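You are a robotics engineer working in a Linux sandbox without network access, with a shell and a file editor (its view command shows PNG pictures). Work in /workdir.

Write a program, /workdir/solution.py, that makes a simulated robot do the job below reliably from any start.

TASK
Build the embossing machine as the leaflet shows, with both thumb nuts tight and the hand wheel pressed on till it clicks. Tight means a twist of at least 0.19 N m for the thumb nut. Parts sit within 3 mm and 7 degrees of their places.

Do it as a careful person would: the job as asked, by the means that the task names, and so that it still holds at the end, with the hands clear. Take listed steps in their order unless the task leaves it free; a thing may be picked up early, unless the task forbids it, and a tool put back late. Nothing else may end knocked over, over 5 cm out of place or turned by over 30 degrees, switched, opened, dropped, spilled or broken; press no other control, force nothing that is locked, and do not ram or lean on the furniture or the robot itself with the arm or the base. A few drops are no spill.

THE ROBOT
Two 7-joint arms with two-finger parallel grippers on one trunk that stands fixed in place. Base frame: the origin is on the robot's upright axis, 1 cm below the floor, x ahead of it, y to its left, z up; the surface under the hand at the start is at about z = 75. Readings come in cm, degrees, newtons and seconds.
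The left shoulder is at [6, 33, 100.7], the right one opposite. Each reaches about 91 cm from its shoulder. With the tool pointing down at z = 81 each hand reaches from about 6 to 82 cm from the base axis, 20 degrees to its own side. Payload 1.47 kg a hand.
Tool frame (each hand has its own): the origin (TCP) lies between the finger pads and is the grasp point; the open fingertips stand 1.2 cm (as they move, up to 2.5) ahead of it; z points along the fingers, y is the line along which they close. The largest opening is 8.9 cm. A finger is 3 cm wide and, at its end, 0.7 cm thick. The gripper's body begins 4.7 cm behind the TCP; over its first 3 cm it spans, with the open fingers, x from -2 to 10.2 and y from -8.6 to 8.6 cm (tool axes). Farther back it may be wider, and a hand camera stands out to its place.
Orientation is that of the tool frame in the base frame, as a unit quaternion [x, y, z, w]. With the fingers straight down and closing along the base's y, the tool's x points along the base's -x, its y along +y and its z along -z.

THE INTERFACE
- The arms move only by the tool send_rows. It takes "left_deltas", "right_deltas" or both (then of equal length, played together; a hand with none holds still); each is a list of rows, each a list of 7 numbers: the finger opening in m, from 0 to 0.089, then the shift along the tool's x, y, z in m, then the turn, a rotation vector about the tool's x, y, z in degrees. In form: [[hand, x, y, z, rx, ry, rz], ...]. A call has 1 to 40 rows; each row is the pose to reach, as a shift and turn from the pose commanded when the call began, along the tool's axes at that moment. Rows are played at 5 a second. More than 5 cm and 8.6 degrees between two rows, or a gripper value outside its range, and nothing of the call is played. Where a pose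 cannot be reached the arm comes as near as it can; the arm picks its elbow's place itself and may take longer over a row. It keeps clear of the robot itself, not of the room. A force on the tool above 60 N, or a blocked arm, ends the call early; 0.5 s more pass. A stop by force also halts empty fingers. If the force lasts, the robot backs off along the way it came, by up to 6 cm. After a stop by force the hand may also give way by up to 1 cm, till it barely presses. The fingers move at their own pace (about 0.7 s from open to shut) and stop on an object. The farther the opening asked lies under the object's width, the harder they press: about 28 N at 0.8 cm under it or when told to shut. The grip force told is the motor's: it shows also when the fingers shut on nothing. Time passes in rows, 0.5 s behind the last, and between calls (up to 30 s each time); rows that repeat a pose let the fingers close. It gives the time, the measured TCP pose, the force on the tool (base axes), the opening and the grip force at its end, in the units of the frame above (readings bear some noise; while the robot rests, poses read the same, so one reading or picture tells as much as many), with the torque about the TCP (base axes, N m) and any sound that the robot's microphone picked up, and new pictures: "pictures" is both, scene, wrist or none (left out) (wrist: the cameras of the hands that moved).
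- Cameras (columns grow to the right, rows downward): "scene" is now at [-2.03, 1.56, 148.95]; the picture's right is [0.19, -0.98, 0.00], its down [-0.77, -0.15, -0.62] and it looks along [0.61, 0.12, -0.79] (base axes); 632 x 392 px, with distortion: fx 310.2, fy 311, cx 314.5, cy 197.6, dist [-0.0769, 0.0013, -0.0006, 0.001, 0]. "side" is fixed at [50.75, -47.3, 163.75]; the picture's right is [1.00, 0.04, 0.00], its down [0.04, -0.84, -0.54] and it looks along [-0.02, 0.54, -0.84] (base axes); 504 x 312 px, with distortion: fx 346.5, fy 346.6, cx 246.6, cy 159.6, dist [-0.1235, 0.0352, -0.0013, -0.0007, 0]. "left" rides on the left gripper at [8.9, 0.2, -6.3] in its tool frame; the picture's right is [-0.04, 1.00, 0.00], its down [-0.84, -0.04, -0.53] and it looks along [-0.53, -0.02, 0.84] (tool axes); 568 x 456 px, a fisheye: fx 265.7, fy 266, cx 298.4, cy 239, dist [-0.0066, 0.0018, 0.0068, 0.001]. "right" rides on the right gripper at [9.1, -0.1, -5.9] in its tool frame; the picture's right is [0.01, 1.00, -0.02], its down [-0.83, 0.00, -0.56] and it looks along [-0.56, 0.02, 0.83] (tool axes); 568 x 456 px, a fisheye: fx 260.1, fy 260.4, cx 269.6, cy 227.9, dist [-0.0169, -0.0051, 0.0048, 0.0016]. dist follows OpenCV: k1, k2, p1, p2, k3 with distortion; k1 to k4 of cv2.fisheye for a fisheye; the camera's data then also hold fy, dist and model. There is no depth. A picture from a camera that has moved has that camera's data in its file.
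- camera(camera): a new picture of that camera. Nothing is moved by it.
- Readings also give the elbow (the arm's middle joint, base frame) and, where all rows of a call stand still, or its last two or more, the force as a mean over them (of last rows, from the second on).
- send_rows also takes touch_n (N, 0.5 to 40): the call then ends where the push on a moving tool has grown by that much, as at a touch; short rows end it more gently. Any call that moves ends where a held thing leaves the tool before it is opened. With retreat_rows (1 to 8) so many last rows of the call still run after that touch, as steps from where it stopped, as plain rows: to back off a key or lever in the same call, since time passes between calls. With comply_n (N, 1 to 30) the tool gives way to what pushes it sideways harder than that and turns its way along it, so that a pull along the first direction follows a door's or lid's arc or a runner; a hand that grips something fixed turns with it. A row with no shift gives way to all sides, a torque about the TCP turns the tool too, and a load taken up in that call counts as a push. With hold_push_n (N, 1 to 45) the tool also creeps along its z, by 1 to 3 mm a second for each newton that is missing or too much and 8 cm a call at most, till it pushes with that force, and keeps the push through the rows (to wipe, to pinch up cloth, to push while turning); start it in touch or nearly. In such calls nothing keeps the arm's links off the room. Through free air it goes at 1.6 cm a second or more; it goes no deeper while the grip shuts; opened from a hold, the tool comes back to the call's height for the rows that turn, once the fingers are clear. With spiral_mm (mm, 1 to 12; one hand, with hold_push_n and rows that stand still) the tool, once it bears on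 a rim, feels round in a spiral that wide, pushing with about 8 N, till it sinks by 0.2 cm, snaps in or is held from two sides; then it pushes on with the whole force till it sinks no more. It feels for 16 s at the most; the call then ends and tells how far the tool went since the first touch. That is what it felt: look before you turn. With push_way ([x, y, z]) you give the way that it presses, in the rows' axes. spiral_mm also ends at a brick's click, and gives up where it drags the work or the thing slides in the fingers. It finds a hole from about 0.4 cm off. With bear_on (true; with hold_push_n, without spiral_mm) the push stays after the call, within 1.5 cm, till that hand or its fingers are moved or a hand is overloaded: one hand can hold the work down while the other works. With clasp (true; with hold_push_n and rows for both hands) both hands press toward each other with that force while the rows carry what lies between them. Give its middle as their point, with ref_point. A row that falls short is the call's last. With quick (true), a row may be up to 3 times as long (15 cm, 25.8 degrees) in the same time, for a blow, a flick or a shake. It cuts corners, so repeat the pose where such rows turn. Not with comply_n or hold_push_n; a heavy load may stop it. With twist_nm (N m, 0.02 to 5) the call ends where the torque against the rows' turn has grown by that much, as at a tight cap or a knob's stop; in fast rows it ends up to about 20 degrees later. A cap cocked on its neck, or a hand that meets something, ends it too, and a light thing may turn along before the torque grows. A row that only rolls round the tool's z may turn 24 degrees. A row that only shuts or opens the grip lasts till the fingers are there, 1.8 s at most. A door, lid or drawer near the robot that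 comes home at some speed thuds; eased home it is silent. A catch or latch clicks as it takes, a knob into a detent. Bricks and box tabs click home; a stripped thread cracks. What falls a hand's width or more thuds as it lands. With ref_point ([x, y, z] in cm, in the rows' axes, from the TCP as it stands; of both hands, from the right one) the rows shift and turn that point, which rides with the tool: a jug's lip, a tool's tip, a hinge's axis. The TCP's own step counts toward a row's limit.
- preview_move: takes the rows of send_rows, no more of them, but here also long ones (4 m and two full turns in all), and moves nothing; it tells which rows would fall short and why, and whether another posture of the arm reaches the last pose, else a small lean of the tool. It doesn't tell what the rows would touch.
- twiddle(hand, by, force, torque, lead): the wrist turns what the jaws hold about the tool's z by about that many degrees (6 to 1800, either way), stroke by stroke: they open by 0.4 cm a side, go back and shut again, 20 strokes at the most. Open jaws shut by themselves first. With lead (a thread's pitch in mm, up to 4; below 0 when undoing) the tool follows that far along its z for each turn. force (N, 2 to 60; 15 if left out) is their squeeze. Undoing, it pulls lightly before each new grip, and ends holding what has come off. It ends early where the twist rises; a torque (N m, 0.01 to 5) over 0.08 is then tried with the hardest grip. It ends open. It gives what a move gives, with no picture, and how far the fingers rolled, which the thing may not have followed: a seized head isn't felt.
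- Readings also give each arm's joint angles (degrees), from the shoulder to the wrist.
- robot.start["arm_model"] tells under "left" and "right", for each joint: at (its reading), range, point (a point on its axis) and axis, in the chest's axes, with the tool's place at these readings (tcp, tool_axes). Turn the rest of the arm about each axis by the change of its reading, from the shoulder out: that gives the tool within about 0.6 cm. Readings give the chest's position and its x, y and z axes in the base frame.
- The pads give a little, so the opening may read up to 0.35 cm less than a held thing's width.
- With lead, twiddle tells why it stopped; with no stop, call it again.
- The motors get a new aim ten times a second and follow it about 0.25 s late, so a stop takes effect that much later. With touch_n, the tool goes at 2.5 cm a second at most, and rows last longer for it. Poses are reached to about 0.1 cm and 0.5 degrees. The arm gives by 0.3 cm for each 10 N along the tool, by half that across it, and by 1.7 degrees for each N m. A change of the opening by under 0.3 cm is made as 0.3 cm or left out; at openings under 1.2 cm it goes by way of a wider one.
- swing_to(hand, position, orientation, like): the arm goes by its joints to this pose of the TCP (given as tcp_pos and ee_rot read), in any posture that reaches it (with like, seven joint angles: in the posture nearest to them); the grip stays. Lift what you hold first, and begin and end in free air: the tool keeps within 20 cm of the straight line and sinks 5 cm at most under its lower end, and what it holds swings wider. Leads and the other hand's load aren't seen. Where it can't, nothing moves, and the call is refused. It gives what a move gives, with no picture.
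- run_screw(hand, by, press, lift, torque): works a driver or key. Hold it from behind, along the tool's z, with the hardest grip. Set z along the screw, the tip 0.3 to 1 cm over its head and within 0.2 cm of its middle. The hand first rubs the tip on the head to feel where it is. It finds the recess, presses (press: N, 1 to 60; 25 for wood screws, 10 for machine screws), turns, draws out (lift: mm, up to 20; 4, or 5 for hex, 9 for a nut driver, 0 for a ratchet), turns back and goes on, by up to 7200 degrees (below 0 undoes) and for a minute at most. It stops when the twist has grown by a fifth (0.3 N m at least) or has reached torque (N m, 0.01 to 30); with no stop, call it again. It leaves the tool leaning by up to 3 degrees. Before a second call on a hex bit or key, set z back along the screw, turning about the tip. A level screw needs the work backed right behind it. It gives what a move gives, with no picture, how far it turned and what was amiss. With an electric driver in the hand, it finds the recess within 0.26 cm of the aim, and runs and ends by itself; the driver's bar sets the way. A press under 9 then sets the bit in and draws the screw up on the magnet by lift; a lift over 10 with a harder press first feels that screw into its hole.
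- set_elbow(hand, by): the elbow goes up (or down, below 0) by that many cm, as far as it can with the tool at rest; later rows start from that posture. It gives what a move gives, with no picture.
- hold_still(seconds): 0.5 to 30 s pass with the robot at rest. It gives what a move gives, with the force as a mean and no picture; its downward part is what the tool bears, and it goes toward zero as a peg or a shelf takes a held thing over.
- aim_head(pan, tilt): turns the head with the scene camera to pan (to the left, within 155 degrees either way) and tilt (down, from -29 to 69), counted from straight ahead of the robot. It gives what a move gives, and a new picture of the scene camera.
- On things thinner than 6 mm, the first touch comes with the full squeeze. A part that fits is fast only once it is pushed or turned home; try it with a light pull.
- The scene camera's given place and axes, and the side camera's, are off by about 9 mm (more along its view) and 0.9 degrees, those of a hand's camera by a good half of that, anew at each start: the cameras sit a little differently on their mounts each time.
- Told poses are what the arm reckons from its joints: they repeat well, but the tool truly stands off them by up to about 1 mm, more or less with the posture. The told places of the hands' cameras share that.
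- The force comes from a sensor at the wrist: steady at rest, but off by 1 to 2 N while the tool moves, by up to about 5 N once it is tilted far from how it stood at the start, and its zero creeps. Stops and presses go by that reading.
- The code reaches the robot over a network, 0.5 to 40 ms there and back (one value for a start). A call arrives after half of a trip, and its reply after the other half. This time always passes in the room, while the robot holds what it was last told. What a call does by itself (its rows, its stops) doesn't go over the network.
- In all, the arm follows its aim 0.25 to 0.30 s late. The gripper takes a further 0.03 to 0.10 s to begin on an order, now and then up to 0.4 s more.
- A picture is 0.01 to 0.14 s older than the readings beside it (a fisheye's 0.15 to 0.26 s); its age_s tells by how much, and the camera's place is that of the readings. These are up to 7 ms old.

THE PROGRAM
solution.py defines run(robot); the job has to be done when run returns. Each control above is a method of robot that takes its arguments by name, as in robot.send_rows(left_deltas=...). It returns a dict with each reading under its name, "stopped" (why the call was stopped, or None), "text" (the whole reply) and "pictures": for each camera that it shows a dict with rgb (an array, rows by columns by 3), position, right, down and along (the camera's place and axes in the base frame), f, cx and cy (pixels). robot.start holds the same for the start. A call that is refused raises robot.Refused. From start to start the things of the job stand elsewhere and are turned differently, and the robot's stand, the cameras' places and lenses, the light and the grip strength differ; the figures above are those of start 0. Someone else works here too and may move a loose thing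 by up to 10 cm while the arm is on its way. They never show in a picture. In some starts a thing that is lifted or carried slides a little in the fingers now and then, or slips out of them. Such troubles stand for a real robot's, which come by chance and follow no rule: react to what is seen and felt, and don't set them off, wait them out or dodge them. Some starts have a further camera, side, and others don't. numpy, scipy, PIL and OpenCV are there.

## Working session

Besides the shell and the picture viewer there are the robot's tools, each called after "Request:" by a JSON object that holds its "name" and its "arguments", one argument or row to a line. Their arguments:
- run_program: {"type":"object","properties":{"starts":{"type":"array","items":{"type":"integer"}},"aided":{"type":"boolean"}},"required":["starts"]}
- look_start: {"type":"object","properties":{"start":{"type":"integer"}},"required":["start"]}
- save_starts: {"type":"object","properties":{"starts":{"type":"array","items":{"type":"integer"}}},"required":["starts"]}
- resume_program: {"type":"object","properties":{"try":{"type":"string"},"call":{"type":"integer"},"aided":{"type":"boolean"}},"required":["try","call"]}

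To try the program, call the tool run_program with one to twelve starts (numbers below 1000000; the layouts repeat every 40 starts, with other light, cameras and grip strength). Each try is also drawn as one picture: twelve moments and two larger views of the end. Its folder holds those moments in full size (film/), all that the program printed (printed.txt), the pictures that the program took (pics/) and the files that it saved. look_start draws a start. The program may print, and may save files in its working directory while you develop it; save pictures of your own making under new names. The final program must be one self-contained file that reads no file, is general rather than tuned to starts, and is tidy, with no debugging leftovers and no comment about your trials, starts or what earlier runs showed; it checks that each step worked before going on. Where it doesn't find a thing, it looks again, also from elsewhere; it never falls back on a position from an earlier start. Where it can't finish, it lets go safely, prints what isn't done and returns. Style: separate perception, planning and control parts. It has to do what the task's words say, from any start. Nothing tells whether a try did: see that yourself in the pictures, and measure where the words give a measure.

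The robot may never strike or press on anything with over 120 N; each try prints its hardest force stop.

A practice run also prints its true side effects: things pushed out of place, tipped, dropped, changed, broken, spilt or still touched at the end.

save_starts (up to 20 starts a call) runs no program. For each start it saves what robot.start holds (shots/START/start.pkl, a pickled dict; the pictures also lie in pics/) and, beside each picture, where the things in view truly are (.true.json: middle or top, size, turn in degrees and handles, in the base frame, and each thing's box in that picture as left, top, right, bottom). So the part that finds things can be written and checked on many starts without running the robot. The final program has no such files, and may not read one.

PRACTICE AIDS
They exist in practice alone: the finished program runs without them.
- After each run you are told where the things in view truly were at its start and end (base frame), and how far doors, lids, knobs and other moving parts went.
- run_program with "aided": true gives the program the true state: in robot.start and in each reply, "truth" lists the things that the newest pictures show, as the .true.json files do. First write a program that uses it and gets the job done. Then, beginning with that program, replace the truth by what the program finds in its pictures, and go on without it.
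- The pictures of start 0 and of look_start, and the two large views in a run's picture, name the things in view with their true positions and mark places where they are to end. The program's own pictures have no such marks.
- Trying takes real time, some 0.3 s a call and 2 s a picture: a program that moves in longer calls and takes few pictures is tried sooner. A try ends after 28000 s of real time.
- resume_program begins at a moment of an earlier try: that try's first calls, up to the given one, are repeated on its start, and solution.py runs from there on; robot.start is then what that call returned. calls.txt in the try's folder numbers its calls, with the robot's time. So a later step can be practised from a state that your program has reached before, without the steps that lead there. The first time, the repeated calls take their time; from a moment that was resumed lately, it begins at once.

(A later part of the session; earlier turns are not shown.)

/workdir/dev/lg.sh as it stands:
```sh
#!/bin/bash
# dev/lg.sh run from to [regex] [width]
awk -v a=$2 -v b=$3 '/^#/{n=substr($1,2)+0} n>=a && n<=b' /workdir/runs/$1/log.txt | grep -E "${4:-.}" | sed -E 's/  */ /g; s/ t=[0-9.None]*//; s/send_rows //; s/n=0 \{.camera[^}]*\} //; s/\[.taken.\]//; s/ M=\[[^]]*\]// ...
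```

View /workdir/dev/m.png

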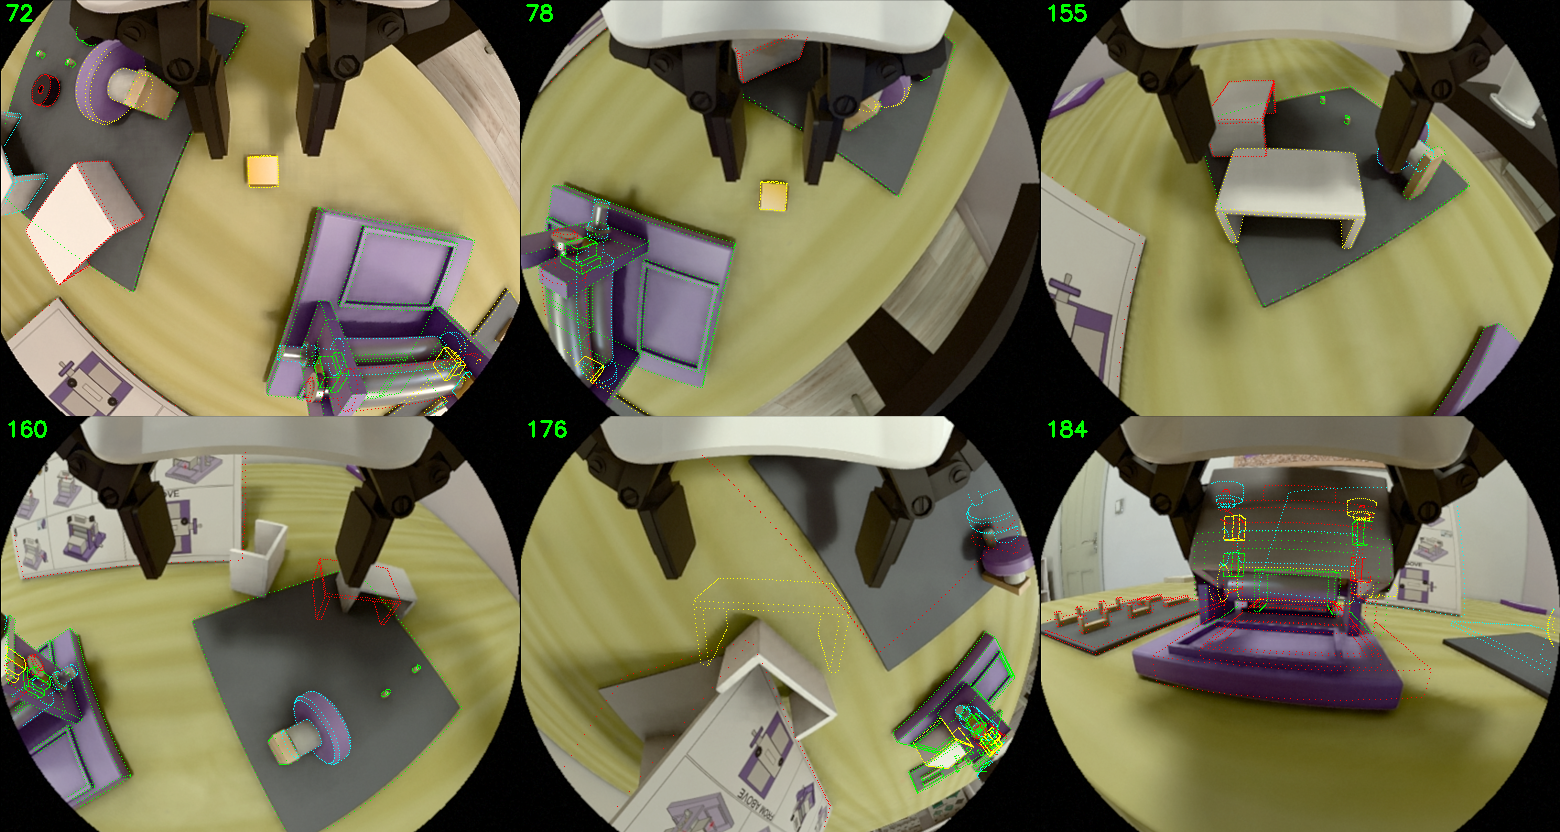

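```bash
cd /workdir && dev/lg.sh 044_start67 1051 1062 . 200; echo; dev/lg.sh 044_start67 1074 1098 . 200; cat runs/044_start67/printed.txt | tail -3; grep -n "" runs/044_start67/calls.txt | sed -n '1058,1061p;1082,1085p' | cut -c1-200
```

```text
#1051 right n=28 p=[68.29, -29.99, 88.74] F=[0.64, -0.28, -0.81] w=8.76/0.1 q=[0, 34, 3, 83, -2, 63, 2] 
#1052 hold_still right n=0 {'seconds': 0.5} p=[68.29, -29.98, 88.75] F=[0.62, -0.2, -0.53] w=8.76/0.1 q=[0, 34, 3, 83, -2, 63, 2] 
#1053 camera right view 174 
#1054 right n=22 p=[70.97, -30.87, 86.75] F=[0.33, -0.23, -0.61] w=8.76/0.1 q=[14, 42, -18, 74, 13, 65, 112] 
#1055 swing_to right n=0 p=[70.97, -30.86, 86.77] F=[0.4, -0.1, -0.8] w=8.76/0.0 q=[2, 41, 1, 75, 0, 64, 119] 
#1056 hold_still right n=0 {'seconds': 0.5} p=[70.96, -30.85, 86.74] F=[0.32, -0.12, -0.83] w=8.76/0.1 q=[2, 41, 0, 75, 0, 64, 119] 
#1057 camera right view 175 
>> sight platform 0.74 0.73 [ 0.04 0. -0.02 0.01 -0.09 0. ] e [ 0.02 -0.09 -0.01] yaw 0.1 tilt 90
#1058 right n=40 p=[68.44, -32.71, 87.92] F=[0.6, -0.2, -0.6] w=8.76/0.0 q=[-68, 54, 67, 112, 22, 23, -82] 
#1059 right n=9 p=[68.46, -33.68, 78.76] F=[0.53, -0.32, -0.76] w=8.76/0.1 q=[-67, 69, 63, 112, 16, 14, -98] 
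#1060 swing_to right n=0 p=[68.49, -33.77, 78.77] F=[0.3, -0.3, -0.6] w=8.88/0.0 q=[-15, 40, 0, 105, 89, 54, -134] 
#1061 hold_still right n=0 {'seconds': 0.5} p=[68.47, -33.77, 78.74] F=[0.25, -0.24, -0.52] w=8.88/0.0 q=[-15, 40, 0, 105, 89, 54, -134] 
#1062 camera right view 176 
>> sight platform 0.44 0.01 [-0. -0. 0. -0. 0.06 -0. ] e [-3.26 4.14 -0.31] yaw -44.0 tilt 90
>> TROUBLE the platform is not where it was
>> ===== front feed platform call 1062 cpu 282

#1074 right n=16 p=[73.91, -22.32, 88.46] F=[0.36, -0.13, -0.85] w=8.88/0.1 q=[6, 51, 6, 56, -4, 73, 94] 
#1075 hold_still right n=0 {'seconds': 0.5} p=[73.91, -22.31, 88.48] F=[0.3, -0.09, -0.69] w=8.88/0.1 q=[6, 51, 6, 56, -4, 74, 95] 
#1076 camera right view 180 
#1077 right n=40 p=[73.64, -24.53, 94.44] F=[0.3, 0.0, -0.4] w=8.88/0.0 q=[-8, 54, 36, 46, -29, 86, -109] 
#1078 right n=7 p=[73.65, -24.54, 86.48] F=[0.46, -0.01, -0.91] w=8.88/0.1 q=[-11, 55, 36, 59, -30, 74, -107] 
#1079 swing_to right n=0 p=[73.64, -24.55, 86.53] F=[0.5, 0.1, -0.7] w=8.88/0.0 q=[7, 50, 1, 60, -1, 70, -119] 
#1080 hold_still right n=0 {'seconds': 0.5} p=[73.63, -24.53, 86.49] F=[0.45, 0.05, -0.73] w=8.88/0.1 q=[6, 50, 1, 60, -1, 70, -119] 
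#1081 camera right view 181 
>> sight platform 0.65 0.71 [-0.01 0. 0.02 0. 0.12 0. ] e [ 0.01 0.01 -0.02] yaw -0.6 tilt 90
#1082 right n=40 p=[69.76, -26.41, 95.73] F=[0.1, 0.0, -0.4] w=8.88/0.1 q=[5, 15, 3, 124, 15, -8, -14] 
#1083 right n=11 p=[69.82, -26.01, 79.08] F=[0.25, 0.15, -0.62] w=8.88/0.1 q=[-4, 41, 14, 122, 11, -33, -16] 
#1084 swing_to right n=0 p=[69.86, -25.9, 79.12] F=[0.1, 0.0, -0.6] w=8.88/0.1 q=[-52, 60, 60, 111, -138, 30, 94] 
#1085 hold_still right n=0 {'seconds': 0.5} p=[69.85, -25.89, 79.1] F=[0.02, 0.12, -0.61] w=8.88/0.1 q=[-52, 60, 60, 111, -138, 30, 94] 
#1086 camera right view 182 
>> sight platform 0.63 0.68 [ 0.01 0. 0.02 -0. 0.09 0. ] e [-0. 0.03 -0.02] yaw -0.7 tilt 90
#1087 right n=12 {'touch_n': 4.0} p=[72.28, -25.68, 77.02] F=[0.13, 0.11, -0.59] w=8.88/0.2 q=[-48, 65, 58, 105, -138, 30, 92] 
#1088 right n=4 {'touch_n': 4.0} p=[72.48, -25.59, 76.83] F=[0.19, 0.15, -0.77] w=8.88/0.0 q=[-47, 66, 58, 104, -140, 29, 92] 
#1089 right n=2 p=[72.48, -25.6, 76.84] F=[0.16, 0.08, -0.62] w=7.96/28.0 q=[-47, 66, 58, 104, -140, 29, 92] 
#1090 right n=8 {'touch_n': 12.0} p=[72.49, -25.57, 79.36] F=[0.1, -0.3, -0.98] w=7.96/27.9 q=[-48, 62, 59, 105, -136, 28, 90] 
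>> weight platform 0.37
#1091 right n=40 p=[54.94, -5.65, 96.28] F=[0.3, 0.1, -0.8] w=7.96/27.9 q=[-58, 32, 92, 128, -83, 34, -89] 
#1092 right n=20 p=[52.81, -4.92, 83.64] F=[-5.77, -0.38, 3.76] w=8.04/28.0 q=[-39, 39, 71, 131, -111, 35, -85] 
#1093 hold_still right n=0 {'seconds': 0.5} p=[52.83, -4.95, 83.67] F=[0.39, 0.07, -1.01] w=8.04/27.7 q=[-39, 39, 71, 131, -111, 35, -85] 
#1094 camera right view 183 
>> load 0.09 [-0. -0.01 0.14 0. -0. 0. ] e [-0.03 -0.34 2.08] yaw -1.4 tilt 71
>> frame 0.13 [-0.03 -0.08 0. 0. 0. 0.56] e [-2.36 -1.12 -0.14] yaw -15.9 tilt 0
>> frame moved? 0.66 [ -2.42 -1.23 -0.01 0. 0. -15.13] e [ 0.02 0.03 -0.13] yaw -0.3 tilt 0
#1095 right n=8 p=[50.56, -1.17, 81.19] F=[0.25, 0.07, -0.99] w=8.04/27.9 q=[-23, 42, 68, 129, -108, 53, -68] 
#1096 hold_still right n=0 {'seconds': 0.5} p=[50.55, -1.18, 81.18] F=[0.18, 0.07, -0.99] w=8.04/27.9 q=[-23, 42, 68, 129, -108, 53, -68] 
#1097 camera right view 184 
>> load 0.17 [ 0. 0.42 -0.05 5.54 0. 0.01] e [ 0.03 -0.16 2.27] yaw -1.3 tilt 71
>> TROUBLE the part is not seen in the fingers
>> ===== front feed platform call 1097 cpu 308
#1098 right n=40 p=[45.97, -14.53, 79.64] F=[0.1, 0.0, -0.4] w=6.48/0.0 q=[-6, 43, 54, 109, -57, 90, -15] ['stopped in row 40 (right hand): the held thing left the tool
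>> TROUBLE the right arm did not arrive: stopped in row 40 (right hand): the held thing left the tool
>> ===== front feed platform call 1098 cpu 309
front feed platform: the right arm did not arrive: stopped in row 40 (right hand): the held thing left the tool; the commanded pose is now the measured one
hand wheel: the wheel is not where it was
The machine is built.
1058:1058 2243.1 s send_rows
1059:1059 2245.4 s send_rows
1060:1060 2247.8 s swing_to
1061:1061 2248.9 s hold_still
1082:1082 2318.0 s send_rows
1083:1083 2320.7 s send_rows
1084:1084 2324.3 s swing_to
1085:1085 2325.4 s hold_still
```

```bash
cd /workdir && sed -n 110,285p src/c_vision.py
```

```text
        pixels = self.pixels(carry(placement, body.shape.points[index]))
        ahead = self.pixels(carry(placement, body.shape.points[index] + 0.01 * body.shape.tangents[index]))
        return index, pixels, unit(ahead - pixels)[:, ::-1] * (1, -1)

    def edge_maps(self, spread):
        """Edge strength, up to 100, for eight directions, spread over so many pixels; a crossing edge counts against."""
        if spread not in self._edge_maps:
            soft = cv2.GaussianBlur(self.rgb, (0, 0), 1.0)
            dx, dy = (cv2.Sobel(soft, cv2.CV_32F, a, 1 - a, scale=0.125) for a in (1, 0))
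            double = np.stack([(dx * dx - dy * dy).sum(2), 2 * (dx * dy).sum(2)], -1)
            energy = norm(double, axis=2)
            floor = (1.2 + 0.025 * soft.mean(2)) ** 2 + 0.7 * cv2.GaussianBlur(energy, (0, 0), 1.5)
            double *= (self.usable / (energy + floor))[..., None]
            maps = []
            for angle in np.arange(8) * np.pi / 4:
                strength = np.clip(1.5 * double @ np.float32([np.cos(angle), np.sin(angle)]), 0, 1) ** 2
                wide = cv2.dilate(cv2.blur(strength, (2, 2)), np.ones((2 * spread - 1,) * 2, np.uint8))
                maps.append(cv2.GaussianBlur(wide, (0, 0), 0.5 * spread))
            self._edge_maps[spread] = (100 * np.stack(maps) - 40 * np.roll(maps, 4, axis=0)).astype(np.int8)
        return self._edge_maps[spread]

    def nearest_edges(self, pixels, normals, reach):
        """For each pixel, how far along its normal a like-directed edge lies, and how clear that is (0 to 1)."""
        steps = np.arange(-reach - 1, reach + 1.01, 0.5)
        along = normals[:, ::-1] * (1, -1)
        patch = self.colours(pixels[:, None, None] + steps[:, None, None] * normals[:, None, None]
                             + np.array([-1.5, 0, 1.5])[:, None] * along[:, None, None])
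        profile = patch.mean(2)
        slope = norm(profile[:, 2:] - profile[:, :-2], axis=2)
        skew = norm(patch[:, 2:-2, 2] - patch[:, 2:-2, 0], axis=2) / 3
        before, peak, after = slope[:, :-2], slope[:, 1:-1], slope[:, 2:]
        floor = 1.5 + 0.02 * profile[:, 2:-2].mean(2)
        merit = np.sqrt(peak / floor) * np.exp(-0.9 * (steps[2:-2] / reach) ** 2)
        merit *= (peak >= before) & (peak > after) & (peak > floor) & (skew < 0.6 * peak)
        best = np.arange(len(pixels)), merit.argmax(1)
        fraction = 0.5 * (before - after)[best] / np.minimum((before - 2 * peak + after)[best], -1e-6)
        clearness = np.clip((peak / floor)[best] / 3, 0, 1) * (merit[best] > 0)
        return steps[2:-2][best[1]] + 0.5 * np.clip(fraction, -1, 1), clearness


def edge_equations(sightings, values, free, reach, screens):
    """For all edge points: how they move with the free parameters, how far off they lie, and how clear that is."""
    nudged = [sightings(values + 1e-3 * np.eye(len(values))[k]) for k in free]
    slopes, misses, weights = [np.zeros((0, len(free)))], [[]], [[]]
    for n, (view, body) in enumerate(sightings(values)):
        index, pixels, normals = view.outline(body, screens)
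        if len(index):
            miss, clearness = view.nearest_edges(pixels, normals, reach)
            moved = np.array([carry(other[n][1].placement, other[n][1].shape.points[index]) for other in nudged])
            slopes.append(((view.pixels(moved) - pixels) * normals).sum(2).T / 1e-3)
            misses.append(miss)
            weights.append(clearness)
    return np.vstack(slopes), np.concatenate(misses), np.concatenate(weights)


def fit_edges(sightings, spreads, reaches, screens=(), first_guess=0.0):
    """Finds the parameters under which modelled edges lie best on the edges in the pictures.

    sightings(parameters) lists (view, body). The parameters are expected within their spreads of zero.
    Returns them, with the share of the edge points that found their edge.
    """
    spreads = np.asarray(spreads, float)
    free = np.flatnonzero(spreads)
    values, support = np.zeros(len(spreads)) + first_guess, 0.0
    for reach in reaches:
        slopes, misses, weights = edge_equations(sightings, values, free, reach, screens)
        stiffness, change = 2 / spreads[free] ** 2, np.zeros(len(free))
        for tolerance in np.maximum(0.6, reach * np.array([0.6, 0.4, 0.3, 0.2, 0.2])):
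            trust = weights / (1 + ((misses - slopes @ change) / tolerance) ** 2) ** 2
            change = np.linalg.solve(slopes.T * trust @ slopes + np.diag(stiffness),
                                     slopes.T * trust @ misses - stiffness * values[free])
        values[free] += change
        support = weights[abs(misses - slopes @ change) < 1.0].sum() / max(len(misses), 20)
    return values, support


def refine(body, views, spreads, reaches=(5, 3, 2, 2), screens=(), axes=np.eye(3)):
    """The body moved onto its edges in the views, and the share of its edges found.

    The spreads tell how far it may shift along the axes and turn about them, round its middle.
    """
    pivot = shift(*body.middle)
    pivot[:3, :3] = axes
    local = inv(pivot) @ body.pose

    def moved(step):
        return body.at(pivot @ from_step(step) @ local)

    step, support = fit_edges(lambda step: list(itertools.product(views, [moved(step)])), spreads, reaches, screens)
    return moved(step), support


def contrast(body, views, screens=()):
    """How clearly, up to 1, the body's colour ends at its outline."""
    if body.kind not in COLOURS:
        return 1.0
    steps = []
    for view in views:
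        _, pixels, normals = view.outline(body, screens)
        if len(pixels):
            sides = [pixels + 2.2 * normals, pixels - 2.2 * normals]
            hits = [body.blocks(view.eye + 300 * view.rays(side), view.eye).astype(int) for side in sides]
            step = (hits[0] - hits[1]) * np.subtract(*(view.tint(side, COLOURS[body.kind]) for side in sides))
            steps += np.clip(step[hits[0] != hits[1]] / 0.25, -1, 1).tolist()
    return max(sum(steps), 0.0) / max(len(steps), 15)


def mark_shown(view, points, screens=()):
    """How clearly, up to 1, the view shows the first eight points darker than the others."""
    if not view.shows(points, view.screens(screens)).all():
        return np.nan
    tint = view.tint(view.pixels(points), "dark")
    return np.clip((tint[:8].mean() - np.sort(tint[8:])[-2]) / 0.2, 0, 1)


def nut_faces_shown(nut, views, screens):
    """For each view of a nut's face, how clearly it shows the hole: in the dark top, or in the brass collar below."""
    rim = carry(nut.placement, lathe("z", ((0.95, 1.1),), sides=8))
    for view in views:
        facing = unit(view.eye - nut.middle) @ nut.pose[:3, 2]
        if abs(facing) > 0.4:
            points = carry(nut.placement, NUT_TOP_MARK if facing > 0 else NUT_COLLAR_MARK)
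            brass = np.subtract(*(np.median(view.tint(view.pixels(ring), "brass")) for ring in (points[8:], rim))) > 0.45
            yield mark_shown(view, points, screens) * (brass == (facing < 0))


def likeness(body, views, screens):
    """How clearly, up to 1, the body shows its colour, a nut its hole, and a roller its dark gear."""
    marks = list(nut_faces_shown(body, views, screens)) if body.kind == "nut" else []
    if body.kind.endswith("roller"):
        marks = [mark_shown(view, carry(body.placement, GEAR_MARK)) for view in views]
    if marks:
        return np.mean([mark for mark in marks if mark >= 0] or [0.0])
    return np.sqrt(contrast(body, views, screens))


def match_scores(sightings, shifts, pitch, screens=()):
    """How well the edges of bodies match their views, for shifts that lie a pitch apart in the bodies' axes."""
    scores, count = np.zeros(len(shifts)), 0
    for view, body in sightings:
        index, _, normals = view.outline(body, screens)
        if len(index) < 8:
            continue
        keep = np.unique(np.linspace(0, len(index) - 1, 70).astype(int))
        spread = int(np.clip(round(0.6 * pitch * view.focal[0] / norm(body.middle - view.eye)), 1, 6))
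        directions = np.round(np.arctan2(normals[keep, 1], normals[keep, 0]) * 8 / np.pi).astype(int) % 8
        seen_from = inv(view.pose) @ body.pose
        local = carry(seen_from, body.scale * body.shape.points[index[keep]]).astype(np.float32)
        cells = view.cells(view.pixels_of_local(local + (shifts @ seen_from[:3, :3].T).astype(np.float32)[:, None]))
        scores += view.edge_maps(spread)[(directions, *cells)].sum(1) / 100
        count += len(keep)
    return scores / max(count, 30)


def sweep(bodies, views, shifts, pitch, screens=()):
    """Each of the bodies at the shift where it matches best, with its score, the best first."""
    found = []
    for body in bodies:
        scores = match_scores([(view, body) for view in views], shifts @ body.pose[:3, :3], pitch, screens)
        found.append((body.at(shift(*shifts[scores.argmax()]) @ body.pose), scores.max()))
    return ranked(found)


def ranked(fits):
    return sorted(fits, key=lambda fit: -fit[1])


def best_few(fits, count=3):
    return [body for body, _ in ranked(fits)[:count]]


def grid(extent, pitch, heights=(0.0,)):
    line = pitch * np.arange(-round(extent / pitch), round(extent / pitch) + 1)
    return box(line, line, heights)
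```

```bash
cd /workdir && wc -l src/*.py && ls runs | tail -15 && cat dev/lg.sh dev/sum.sh dev/build.sh dev/final.sh
```

```text
   202 src/a_geometry.py
   150 src/b_shapes.py
   285 src/c_vision.py
   351 src/d_finding.py
   195 src/e_reach.py
   341 src/f_plans.py
   148 src/g_arm.py
   191 src/h_bench.py
   519 src/i_job.py
  2382 total
041_start62
041_start92
041_start94
042_start42
043_start44
044_start63
044_start64
044_start65
044_start67
044_start68
044_start69
044_start70
044_start71
044_start72
044_start73
#!/bin/bash
# dev/lg.sh run from to [regex] [width]
awk -v a=$2 -v b=$3 '/^#/{n=substr($1,2)+0} n>=a && n<=b' /workdir/runs/$1/log.txt | grep -E "${4:-.}" | sed -E 's/  */ /g; s/ t=[0-9.None]*//; s/send_rows //; s/n=0 \{.camera[^}]*\} //; s/\[.taken.\]//; s/ M=\[[^]]*\]//; s/: the force on the tool changed by as much as was asked.*/ touch/; s/; the commanded.*//; s/ \{\}//; s/true-est/e/' | cut -c1-${5:-200}
#!/bin/bash
# dev/sum.sh NNN : troubles of a batch
for d in /workdir/runs/$1_*; do echo "$(basename $d): $(grep -c '^#' $d/log.txt) calls, nudges $(grep -E '>> (lower|slide on)' $d/log.txt | grep -vc '(0, 0)'), $(sed 's/; the commanded.*//; s/(the readings.*//' $d/printed.txt | uniq -c | sed 's/^ *1 //; s/^ *//' | cut -c1-${2:-170} | tr '\n' '|')"; done
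#!/bin/bash
cd /workdir; cat src/[a-j]_*.py dev/log.py "$@" > solution.py; python -m pyflakes solution.py 2>/dev/null; python -c "import solution"
#!/bin/bash
cd /workdir; cat src/[a-j]_*.py | grep -vE "^\s*(note|checkpoint)\(" > solution.py; python -c "import solution"; python dev/lint.py solution.py | grep -v "unused local"; grep -nE "off_truth|note\(|checkpoint|truth" solution.py; wc -l solution.py
```

```bash
cd /workdir && cat src/i_job.py
```

```text
# =====================================================================================================
# Control: taking parts and putting them down
# =====================================================================================================

TOUCH, PUSH, PULL = 4.0, 6.0, 12.0
HEAVIEST_ROLLER, HEAVIEST_FITTING = 4.2, 2.4


class Handler:
    """Takes loose parts, puts them down, and slides the frame."""

    def __init__(self, bench):
        self.bench, self.world = bench, bench.world
        self.planner = Planner(self.world, {side: arm.reach for side, arm in bench.arms.items()})
        self.taken_from = None

    def sight_frame(self, views):
        """Fits the frame to the views anew, farther off if it is not clear near its known place. Returns whether they show it."""
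        frame, support = refit_frame(self.world, views, self.world.frame.pose)
        note('frame', round(support, 2), to_step(inv(self.world.frame.pose) @ frame.pose), off_truth(frame))
        if support < FRAME_CLEAR:
            moved, merit = find_moved_frame(self.world, views)
            note('frame moved?', round(merit, 2), to_step(inv(self.world.frame.pose) @ moved.pose), off_truth(moved))
            if merit > support + 0.1:
                frame, support = moved, merit
        if support > FRAME_SEEN:
            self.world.frame = frame
        return support > FRAME_SEEN

    def find_frame(self, arm):
        world = self.world
        frame, support = find_moved_frame(world, self.bench.views_of(arm, world.frame.middle, (24, 24), 25, 14.0))
        note('frame wide', round(support, 2), to_step(inv(world.frame.pose) @ frame.pose), off_truth(frame))
        if support < 0.8 * FRAME_SEEN:
            raise Trouble("the frame is not to be seen")
        world.frame = frame

    def sight(self, arm, part, views, refit=refit_part):
        """The part as the views show it. One that is no longer there is looked for later."""
        world = self.world
        if part is world.frame:
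            if not self.sight_frame(views):
                self.find_frame(arm)
            if gap(part.pose, world.frame.pose)[0] > 1:
                raise Trouble("the frame has been moved")
            return world.frame
        world.loose.remove(part)
        seen, merit = refit(part, views, world)
        latest = best_fit([seen], views[-1:], LEVEL, (2,), world.things())[1]
        note('sight', part.kind, round(merit, 2), round(latest, 2), to_step(inv(part.pose) @ seen.pose), off_truth(seen))
        if merit < 0.8 * PART_SEEN or latest < 0.3 * PART_SEEN and hidden(seen.middle, views[-1].eye, world.things()) < 0.5:
            self.bench.lose(part.kind, part.middle)
            raise Trouble(f"the {part.kind} is not where it was")
        world.loose.append(seen)
        return seen

    def inspect(self, arm, part):
        """The part seen from close by, and the views of it."""
        views = self.bench.views_of(arm, part.middle, [14 + part.radius] * 2, 25, screens=self.world.things(but=part))
        return self.sight(arm, part, views, review_part), views

    def close_on(self, arm, part, plan, views):
        """Brings the open fingers round the part and shuts them. Returns the part as last seen, and the free hand's force."""
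        tool = part.pose @ plan.grasp.hold
        arm.grip = plan.opening
        self.bench.go(arm, [backed_off(tool, part), tool])
        part = self.sight(arm, part, views + [arm.look()])
        tool = part.pose @ plan.grasp.hold
        if gap(arm.pose, backed_off(tool, part))[0] > 2:
            self.bench.go(arm, [backed_off(tool, part), tool])
        idle = arm.force
        for pace in (0.4, 0.15):
            if not arm.follow([backed_off(tool, part), tool @ shift(z=-0.3)], pace=pace, touch_n=TOUCH, rest=2)["stopped"]:
                arm.move(tool, pace=0.15, touch_n=TOUCH, rest=2)
            if gap(arm.pose, tool)[0] < 0.3 or norm(arm.force - idle) > TOUCH / 2:
                break
        self.world.failed_grips.append(tool)
        if gap(arm.pose, tool)[0] > 0.3:
            arm.move(backed_off(arm.pose, part), pace=1.0)
            raise Trouble(f"the fingers met something on their way to the {part.kind}")
        if not arm.shut_on(plan.grasp.width):
            self.let_go(arm, part, plan.opening)
            raise Trouble(f"the fingers missed the {part.kind}")
        self.world.failed_grips.pop()
        return part, idle

    def pick(self, part, plan, views):
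        arm = self.bench.arms[plan.side]
        part, idle = self.close_on(arm, part, plan, views)
        self.world.loose.remove(part)
        self.taken_from = part.middle
        arm.load = part.at(inv(plan.grasp.carried))
        arm.load_width = arm.opening - SPAN_PER_DEGREE * gap(plan.grasp.hold, plan.grasp.carried)[1]
        way = [pose @ inv(part.pose) @ arm.pose for pose in way_out(part)]
        start, stopped = arm.pose, arm.follow(way, pace=0.5, touch_n=PULL, rest=2)["stopped"]
        self.check_hold(arm)
        note('weight', part.kind, round((idle - arm.force)[2], 2))
        if stopped or (idle - arm.force)[2] > (HEAVIEST_ROLLER if part.kind.endswith("roller") else HEAVIEST_FITTING):
            arm.move(start, pace=0.3, touch_n=PULL, rest=1)
            self.world.failed_grips.append(start)
            self.world.loose.append(arm.held)
            self.let_go(arm, part, plan.opening)
            raise Trouble(f"the {part.kind} is caught")
        return arm

    def holds(self, arm):
        """Whether the hand still has a load. One that it has lost is looked for later."""
        if arm.load and arm.opening < arm.load_width - 0.4:
            self.bench.lose(arm.load.kind, arm.pose[:3, 3], self.taken_from)
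            arm.load = None
        return arm.load is not None

    def check_hold(self, arm):
        if not self.holds(arm):
            raise Trouble("the part slipped out of the fingers")

    def sight_load(self, arm):
        """Sees how the part sits in the fingers. Returns the view, and whether it shows the part."""
        self.check_hold(arm)
        view = arm.look()
        load, support = refit_load(arm.load, [view], self.world.things())
        note('load', round(support, 2), to_step(inv(arm.load.pose) @ load.pose), off_truth(load.at(arm.pose @ load.pose)))
        if support > LOAD_SEEN:
            arm.load = load
            view.riders[-1] = arm.held
        return view, support > LOAD_SEEN

    def let_go(self, arm, part, opening=None):
        arm.set_grip(opening or arm.opening + 0.8)
        arm.load = None
        arm.move(backed_off(arm.pose, part), pace=0.7, rest=1)

    def put_down(self, arm, goal):
        tool = goal @ inv(arm.load.pose)
        self.bench.go(arm, [shift(z=2.0) @ tool, tool])
        self.sight_load(arm)
        if gap(tool, goal @ inv(arm.load.pose))[1] < 15:
            tool = goal @ inv(arm.load.pose)
        arm.follow([shift(z=1.0) @ tool, shift(z=-0.8) @ tool], pace=0.15, touch_n=TOUCH)
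        part = laid_flat(arm.held, arm.load.at(goal).probes[:, 2].min())
        self.world.loose.append(part)
        self.let_go(arm, part)

    def free_hands(self):
        """Puts down what the hands still hold: on a free spot, or else on what is right below."""
        for arm in self.bench.arms.values():
            if self.holds(arm):
                goal = self.planner.aside(arm.side, arm.held, inv(arm.load.pose), arm.load_width)
                if goal is not None:
                    self.put_down(arm, goal)
                else:
                    arm.move(shift(z=self.world.table - arm.pose[2, 3]) @ arm.pose, pace=0.3, touch_n=TOUCH)
                    self.world.loose.append(arm.held)
                    self.let_go(arm, arm.held)

    def fetch(self, seat):
        """Takes a part for the seat in a grasp in which it can go in. Returns the arm, and the part's place."""
        bench, planner = self.bench, self.planner
        for _ in range(5):
            bench.search(seat.kind)
            part, plan = planner.next_part(seat)
            part, views = self.inspect(bench.arms[plan.side] if plan else bench.nearest_arm(part.middle), part)
            if plan := planner.to_seat(part, seat):
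                return self.pick(part, plan, views), seat.poses[plan.goal]
            move = None
            if planner.can_take(part):
                move = planner.to_better_place(part, seat)
            elif other := planner.in_the_way(part):
                shunned, (part, views) = part.middle, self.inspect(bench.nearest_arm(other.middle), other)
                move = planner.to_spots(part, planner.free_spots(part, shunned))
            if not move:
                break
            self.put_down(self.pick(part, move[0], views), move[1])
        raise Trouble(f"there is no way to take the {seat.name} to its place")

    def slide_frame(self, goal):
        world, plan = self.world, self.planner.frame_slide(goal)
        if plan:
            arm = self.bench.arms[plan.side]
            frame = self.close_on(arm, world.frame, plan, [])[0]
            hold = inv(frame.pose) @ arm.pose
            relief = shift(z=0.1 * (norm(hold[:2, 3]) < 3))
            arm.follow([relief @ between(frame.pose, goal, share) @ hold for share in np.linspace(0, 1, 11)] + [goal @ hold],
                       pace=0.6, spin=2.5, rest=2)
            reached = arm.pose @ inv(hold)
            world.frame = frame.at(shift(*reached[:2, 3], world.table) @ turn("z", heading(reached)))
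            self.let_go(arm, frame, plan.opening)
            if not self.sight_frame(self.bench.views_of(arm, world.frame.middle, [20], 30)):
                self.find_frame(arm)


# =====================================================================================================
# Control: fitting the parts
# =====================================================================================================

# Twists of a nut, in N m: when it meets the bridge, when it is safely over the 0.19 asked for, and the one aimed at.
SNUG, TIGHT, WELL_TIGHT = 0.12, 0.23, 0.32
# A finger could jam between a nut and the bridge's handle, so they keep within these angles past the handle.
STROKE_START, STROKE_END = 41, 135
HOLD_DOWN, HARDEST_PRESS = (9.0, 12.0, 15.0), 50.0
LIKELY, SURELY = 0.25, 0.4
IN_SEAT, ON_STUD = 0.45, 1.2


def nudges(kind):
    """The shifts and the turn by which a part is tried aside, the likeliest first. A platform's place is least sure."""
    steps = grid(0.48, 0.12, (0, -1.5, 1.5))[::-1]
    weights = (1.0, 0.55, 0.09) if kind == "platform" else (1.0, 1.05, 1.0)
    return steps[np.argsort(norm(steps * weights, axis=1), kind="stable")[:21]]


class Builder(Handler):
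    """Fits the parts, one after the other."""

    def __init__(self, bench):
        super().__init__(bench)
        self.open_seats = leaflet_seats(self.world.scale)
        self.tried_place, self.felt = None, False

    def station_frame(self, seat):
        """Slides the frame to where the arms reach the seat; up to the last nut one place serves for all."""
        count = max(1, sum(other.kind not in ("platform", "wheel") for other in self.open_seats))
        due, later = self.open_seats[:count], self.open_seats[count:]
        if seat.kind in ("long roller", "wheel") or self.planner.station_cost(self.world.frame.pose[None], [seat])[0] > 2.0:
            goal = self.planner.station(due, later)
            if goal is not None:
                self.slide_frame(goal)

    def tool_for(self, arm, place, offset=(0, 0, 0)):
        """The tool's pose that brings its load to a place in the frame."""
        return self.world.frame.pose @ shift(*offset) @ place @ inv(arm.load.pose)

    def shortfall(self, arm, place):
        """Where the held part is against its place, in the frame's axes."""
        return (inv(self.world.frame.pose) @ arm.held.pose)[:3, 3] - place[:3, 3]

    def line_up(self, arm, seat, place):
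        """Carries the part to the start of its way in, and corrects its pose by the hand's camera."""
        views, known, searched = [], self.world.frame, False
        for looks in range(8):
            hover, home = self.tool_for(arm, place, seat.way[0]), self.tool_for(arm, place)
            if self.planner.room(home, arm.load_width, self.world.things()) < -0.1:
                raise Trouble("the part has shifted too far in the fingers")
            distance, angle = gap(arm.pose, hover)
            if distance > 7 or angle > 25 or not looks:
                self.bench.go(arm, [shift(z=2.5 if arm.reach.slack(shift(z=2.5) @ hover) > 1 else 0.5) @ hover, hover, home])
            else:
                arm.move(hover, pace=1.0, rest=2)
                if distance < 0.1 + 0.03 * looks and angle < 1.2 + 0.2 * looks:
                    return
            view, load_seen = self.sight_load(arm)
            if looks and not load_seen:
                raise Trouble("the part is not seen in the fingers")
            # A platform hides most of the frame, so what was seen of it before counts as well.
            views = (views[-1:] if seat.kind == "platform" else []) + [view]
            if not self.sight_frame(views) and not searched:
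                views, searched = [], True
                self.find_frame(arm)
            if seat.kind == "platform" and np.less(gap(known.pose, self.world.frame.pose), (0.4, 2.5)).all():
                self.world.frame = known.at(between(known.pose, self.world.frame.pose, 0.5))
        raise Trouble("the part can't be lined up")

    def lower(self, arm, seat, place):
        """Lowers the part until it bears; where it catches on the way, tries again a little aside."""
        way = np.vstack([seat.way, (0, 0, -0.5)])
        height, leeway = way[0, 2], self.world.scale * (1.0 if seat.kind == "nut" else 0.33)
        for x, y, yaw in nudges(seat.kind):
            if x or y or yaw:
                arm.move(shift(z=0.4) @ arm.pose, pace=0.3, rest=1)
                height = self.shortfall(arm, place)[2]
            here = [np.interp(-height, -way[:, 2], column) for column in way.T]
            offsets = np.vstack([here, way[way[:, 2] < height]]) + (x, y, 0)
            start, *onward = (self.tool_for(arm, place @ turn("z", yaw), offset) for offset in offsets)
            arm.move(start, pace=0.2, rest=2)
            arm.follow(onward, pace=0.18, touch_n=PUSH, rest=1)
            note('lower', f'({x:g}, {y:g}' + (f', {yaw:g})' if yaw else ')'), self.shortfall(arm, place))
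            self.check_hold(arm)
            if self.shortfall(arm, place)[2] < leeway:
                return True
        self.withdraw(arm, seat, place)
        return False

    def withdraw(self, arm, seat, place):
        """Draws a part that did not go in straight back."""
        outward = np.eye(3)[seat.way[0].argmax()]
        distance = (seat.way[0] - self.shortfall(arm, place)) @ outward
        if arm.move(shift(*self.world.frame.pose[:3, :3] @ outward * distance) @ arm.pose, pace=0.4, touch_n=PULL, rest=1)["stopped"]:
            self.check_hold(arm)
            self.let_go(arm, arm.held)
            raise Trouble(f"the {seat.name} does not come out again")

    # ----- the thumb nuts

    def past_handle(self, tool):
        """How far, within half a turn, the fingers at the nut have rolled past the bridge's handle."""
        x, y = self.world.frame.pose[:2, :2] @ (STUD - HANDLE)
        return (np.degrees(np.arctan2(y, x)) - heading(tool) - 90) % 180

    def round_nut(self, yaw):
        """The tool's pose, with that heading, in which the fingertips stand round the nut's top once it is down."""
        nut = self.world.fitted[-1]
        return shift(*nut.pose[:3, 3]) @ shift(z=1.02 + finger_tip(NUT_WIDTH * nut.scale)) @ turn("z", yaw + 180) @ TOOL_DOWN

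    def grip_nut(self, arm):
        """Winds the open fingers back by whole flats and grips the nut. Returns what the twist read before they shut."""
        arm.roll(-NUT_FLAT * ((self.past_handle(arm.pose) - STROKE_START) // NUT_FLAT), 22)
        tool, idle = self.round_nut(heading(arm.pose)), arm.twist
        arm.move(tool, pace=0.4, touch_n=TOUCH, rest=2)
        idle = (idle + arm.twist) / 2
        if gap(arm.pose, tool)[0] > 0.3 or not arm.shut_on(NUT_WIDTH * self.world.scale):
            raise Trouble("the fingers missed the nut")
        return idle

    def release_nut(self, arm):
        arm.set_grip(NUT_WIDTH * self.world.scale + 0.8)

    def run_down(self, arm):
        """Turns the nut stroke by stroke until a light twist stops the wrist."""
        for _ in range(60):
            self.grip_nut(arm)
            start = arm.pose
            reply = arm.roll(STROKE_END - self.past_handle(start), 18, hold_push_n=3.0, twist_nm=SNUG)
            stopped = "torque" in (reply["stopped"] or "") and start[2, 3] - arm.pose[2, 3] < 0.6
            note('stroke', round(self.past_handle(start)), round(self.past_handle(arm.pose)), to_step(inv(start) @ arm.pose)[:3], arm.joints[[2, 6]], arm.opening, arm.force, stopped)
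            self.release_nut(arm)
            if stopped:
                return
        raise Trouble("the nut does not come down")

    def twist_on(self, arm, push):
        """Turns the nut on in small steps while the twist grows, pressing down so that the frame does not turn along.

        Returns the greatest twist that two steps in a row have shown.
        """
        self.sight_frame([arm.look()])
        idle = self.grip_nut(arm)
        height, twists, held = arm.pose[2, 3], [0.0], [0.0]
        while self.past_handle(arm.pose) < STROKE_END - 3 and max(held) < WELL_TIGHT:
            arm.roll(2.5, 2.5, wait=0 if twists[1:] else 4, hold_push_n=push)
            if height - arm.pose[2, 3] > 0.6:
                break
            twists.append(arm.twist - idle)
            held.append(np.mean(twists[-2:]))
            if max(held) >= SNUG and len(held) - np.argmax(held) > 5:
                break
        note('twist', push, round(idle, 2), np.array(twists[1:]), round(self.past_handle(arm.pose)), round(height - arm.pose[2, 3], 2), arm.opening)
        self.release_nut(arm)
        return max(held)

    def turn_down(self, arm):
        """Runs the nut down and tightens it."""
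        for _ in range(3):
            self.run_down(arm)
            twist = 0.0
            for push, enough in zip(HOLD_DOWN, np.linspace(WELL_TIGHT, TIGHT, len(HOLD_DOWN))):
                twist = max(twist, self.twist_on(arm, push))
                if twist >= enough:
                    print(f"The nut is tightened to {twist:.2f} N m.")
                    return
                if twist < SNUG:
                    break
        raise Trouble("the nut does not tighten")

    def fasten(self, seat):
        """Screws down the nut that sits on its stud."""
        def effort(arm, way):
            return arm.reach.posture(way)[1] + np.dot(gap(arm.pose, way[0]), (0.05, 0.003))

        world, ways = self.world, []
        for flat in range(0, 360, NUT_FLAT):
            tool = self.round_nut(heading(world.fitted[-1].pose) + flat)
            if 0 <= (past := self.past_handle(tool) - STROKE_START) < NUT_FLAT:
                ways.append([shift(z=2.2) @ tool] + [tool @ turn("z", roll - past) for roll in (0, 60, 120)])
        arm, way = min(itertools.product(self.bench.arms.values(), ways), key=lambda pair: effort(*pair))
        self.release_nut(arm)
        self.bench.go(arm, way)
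        try:
            self.turn_down(arm)
        finally:
            self.release_nut(arm)
            arm.move(shift(z=way[0][2, 3] + 1.0 - arm.pose[2, 3]) @ arm.pose, pace=0.7, rest=1)
        self.sight_frame([arm.look()])
        self.tried_place = shift(*seat.poses[0][:3, 3]) @ turn("z", heading(arm.pose) - heading(world.frame.pose))

    # ----- the hand wheel

    def slide_on(self, arm, seat, place):
        """Slides the wheel onto its shaft as far as its catch."""
        for y, z, _ in nudges(seat.kind):
            depth = min(self.shortfall(arm, place)[0] + 0.4, seat.way[0, 0])
            arm.move(self.tool_for(arm, place, (depth, y, z)), pace=0.2, rest=2)
            arm.move(self.tool_for(arm, place, (-0.6, y, z)), pace=0.1, touch_n=PUSH, rest=1)
            note('slide on', f'({y:g}, {z:g})', self.shortfall(arm, place))
            self.check_hold(arm)
            if self.shortfall(arm, place)[0] < 0.8:
                return True
        return False

    def squeeze(self, arm, brace):
        """Presses both hands toward each other along the shaft until the wheel clicks, and eases off again."""
        def step(distance):
            link.call("send_rows", **{
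                f"{hand.side}_deltas": hand.rows([shift(*sense * share * distance * along) @ hand.pose for share in (0.5, 1, 1, 1)])
                for hand, sense in ((arm, -1), (brace, 1))})

        link, along, steps = self.bench.link, self.world.frame.pose[:3, 0], 0
        idle = arm.force @ along
        while not link.clicked and steps < 25 and arm.force @ along - idle < HARDEST_PRESS:
            step(0.1)
            steps += 1
            note('squeeze', arm.force @ self.world.frame.pose[:3, :3], carry(inv(self.world.frame.pose), [arm.held.pose[:3, 3], brace.pose[:3, 3]]).ravel(), link.reply.get("heard"))
        for _ in range(steps):
            if arm.force @ along - idle > 2.0:
                step(-0.1)
        return link.clicked

    def press_on(self, arm, seat, place):
        """Presses the wheel onto the lower roller's shaft, while the other hand backs the shaft's far end."""
        bench, brace, scale = self.bench, self.bench.other(arm), self.world.scale
        clear, close = (self.world.frame.pose @ bracing(scale, distance) for distance in (1.5, 0.15))
        brace.grip = SHUT
        bench.parked.discard(brace)
        bench.travel(brace, [clear, close])
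        brace.move(close, pace=0.15, touch_n=3.0, rest=1)
        bench.link.clicked = False
        clicked = self.slide_on(arm, seat, place) and self.squeeze(arm, brace)
        brace.move(clear @ inv(close) @ brace.pose, pace=0.5)
        if not clicked:
            self.withdraw(arm, seat, place)
        return clicked

    # ----- one step of the leaflet

    def insert(self, arm, seat, place):
        if seat.kind == "wheel":
            return self.press_on(arm, seat, place)
        return self.lower(arm, seat, place)

    def fit(self, seat):
        """Brings a part into its seat and lets go of it."""
        self.station_frame(seat)
        arm, place = self.fetch(seat)
        self.tried_place, self.felt = place, False
        for _ in range(2):
            self.line_up(arm, seat, place)
            checkpoint(self, seat.name + ' hover', arm.side, place)
            if self.insert(arm, seat, place):
                self.felt = True
                self.let_go(arm, arm.held)
                return
        raise Trouble(f"the {seat.name} does not go in")

    def sits(self, seat, leeway):
        """Looks whether a part sits in the seat, and takes note of it. One that was felt to go in may show less clearly."""
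        bench, world = self.bench, self.world
        world.built.pop(seat.name, None)
        part = Body(seat.kind, self.tried_place, world.scale)
        target, way_in = carry(world.frame.pose, part.middle), np.diag(seat.way[0])[seat.way[0].argmax()]
        arm = min(bench.arms.values(), key=lambda hand: norm(hand.pose[:3, 3] - target))
        views = [arm.look()] if self.felt and norm(arm.pose[:3, 3] - target) < 10 else []
        for thorough in ((False, True) if views else (True,)):
            if thorough:
                views += bench.views_of(arm, target, [14 + part.radius] * 2, 30)
            if not self.sight_frame(views) and thorough:
                self.find_frame(arm)
            due = part.at(world.frame.pose @ part.pose)
            seen, merit = find_seated(due, world.frame.pose[:3, :3] @ way_in, views, [world.frame] + world.fitted)
            note('sits', round(merit, 2), (seen.middle - due.middle) @ world.frame.pose[:3, :3], to_step(inv(due.pose) @ seen.pose)[3:], off_truth(due))
            if merit > (LIKELY if self.felt else SURELY):
                world.loose = [other for other in world.loose if not overlap(seen, other)]
                if norm(seen.middle - due.middle) < leeway and tilt(inv(due.pose) @ seen.pose) < (8 if part.radius < 3 else 5):
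                    world.built[seat.name] = part
                    return True
                if thorough:
                    world.loose.append(seen)
        if self.felt:
            bench.lose(seat.kind, target)
        return False

    def complete(self, seat):
        """Does one step of the leaflet, going on from wherever an earlier attempt ended."""
        checkpoint(self, seat.name)
        self.free_hands()
        leeway = ON_STUD if seat.kind == "nut" else IN_SEAT
        unpressed = seat.kind == "wheel" and not self.felt
        if self.tried_place is None or not self.sits(seat, 0.0 if unpressed else leeway):
            self.fit(seat)
            if not self.sits(seat, leeway):
                raise Trouble("the part is not seen in its seat")
        if seat.kind == "nut":
            self.fasten(seat)
            if not self.sits(seat, IN_SEAT):
                raise Trouble("the nut is not seen down on the bridge")

    def draw_back(self):
        """Slides the machine away from the table's edge, if it stands too near it."""
        goal = self.planner.station([], [])
        if goal is not None:
            self.slide_frame(goal)

    def build(self):
        persist = self.bench.link.persist
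        while self.open_seats and persist(self.open_seats[0].name, lambda: self.complete(self.open_seats[0]), 12):
            self.open_seats, self.tried_place = self.open_seats[1:], None
            self.world.keep_loose({seat.kind for seat in self.open_seats})
        persist("letting go", self.free_hands, 3)
        checkpoint(self, 'built')
        persist("drawing the machine back", self.draw_back, 2)


def run(robot):
    bench, undone = Bench(robot), leaflet_seats(1.0)
    if bench.link.persist("looking at the table", bench.survey, 3):
        builder = Builder(bench)
        builder.build()
        undone = builder.open_seats
    for arm in bench.arms.values():
        bench.link.persist("clearing the hands", lambda: bench.park(arm), 3)
    print("Not done: " + ", ".join(seat.name for seat in undone) if undone else "The machine is built.")
```

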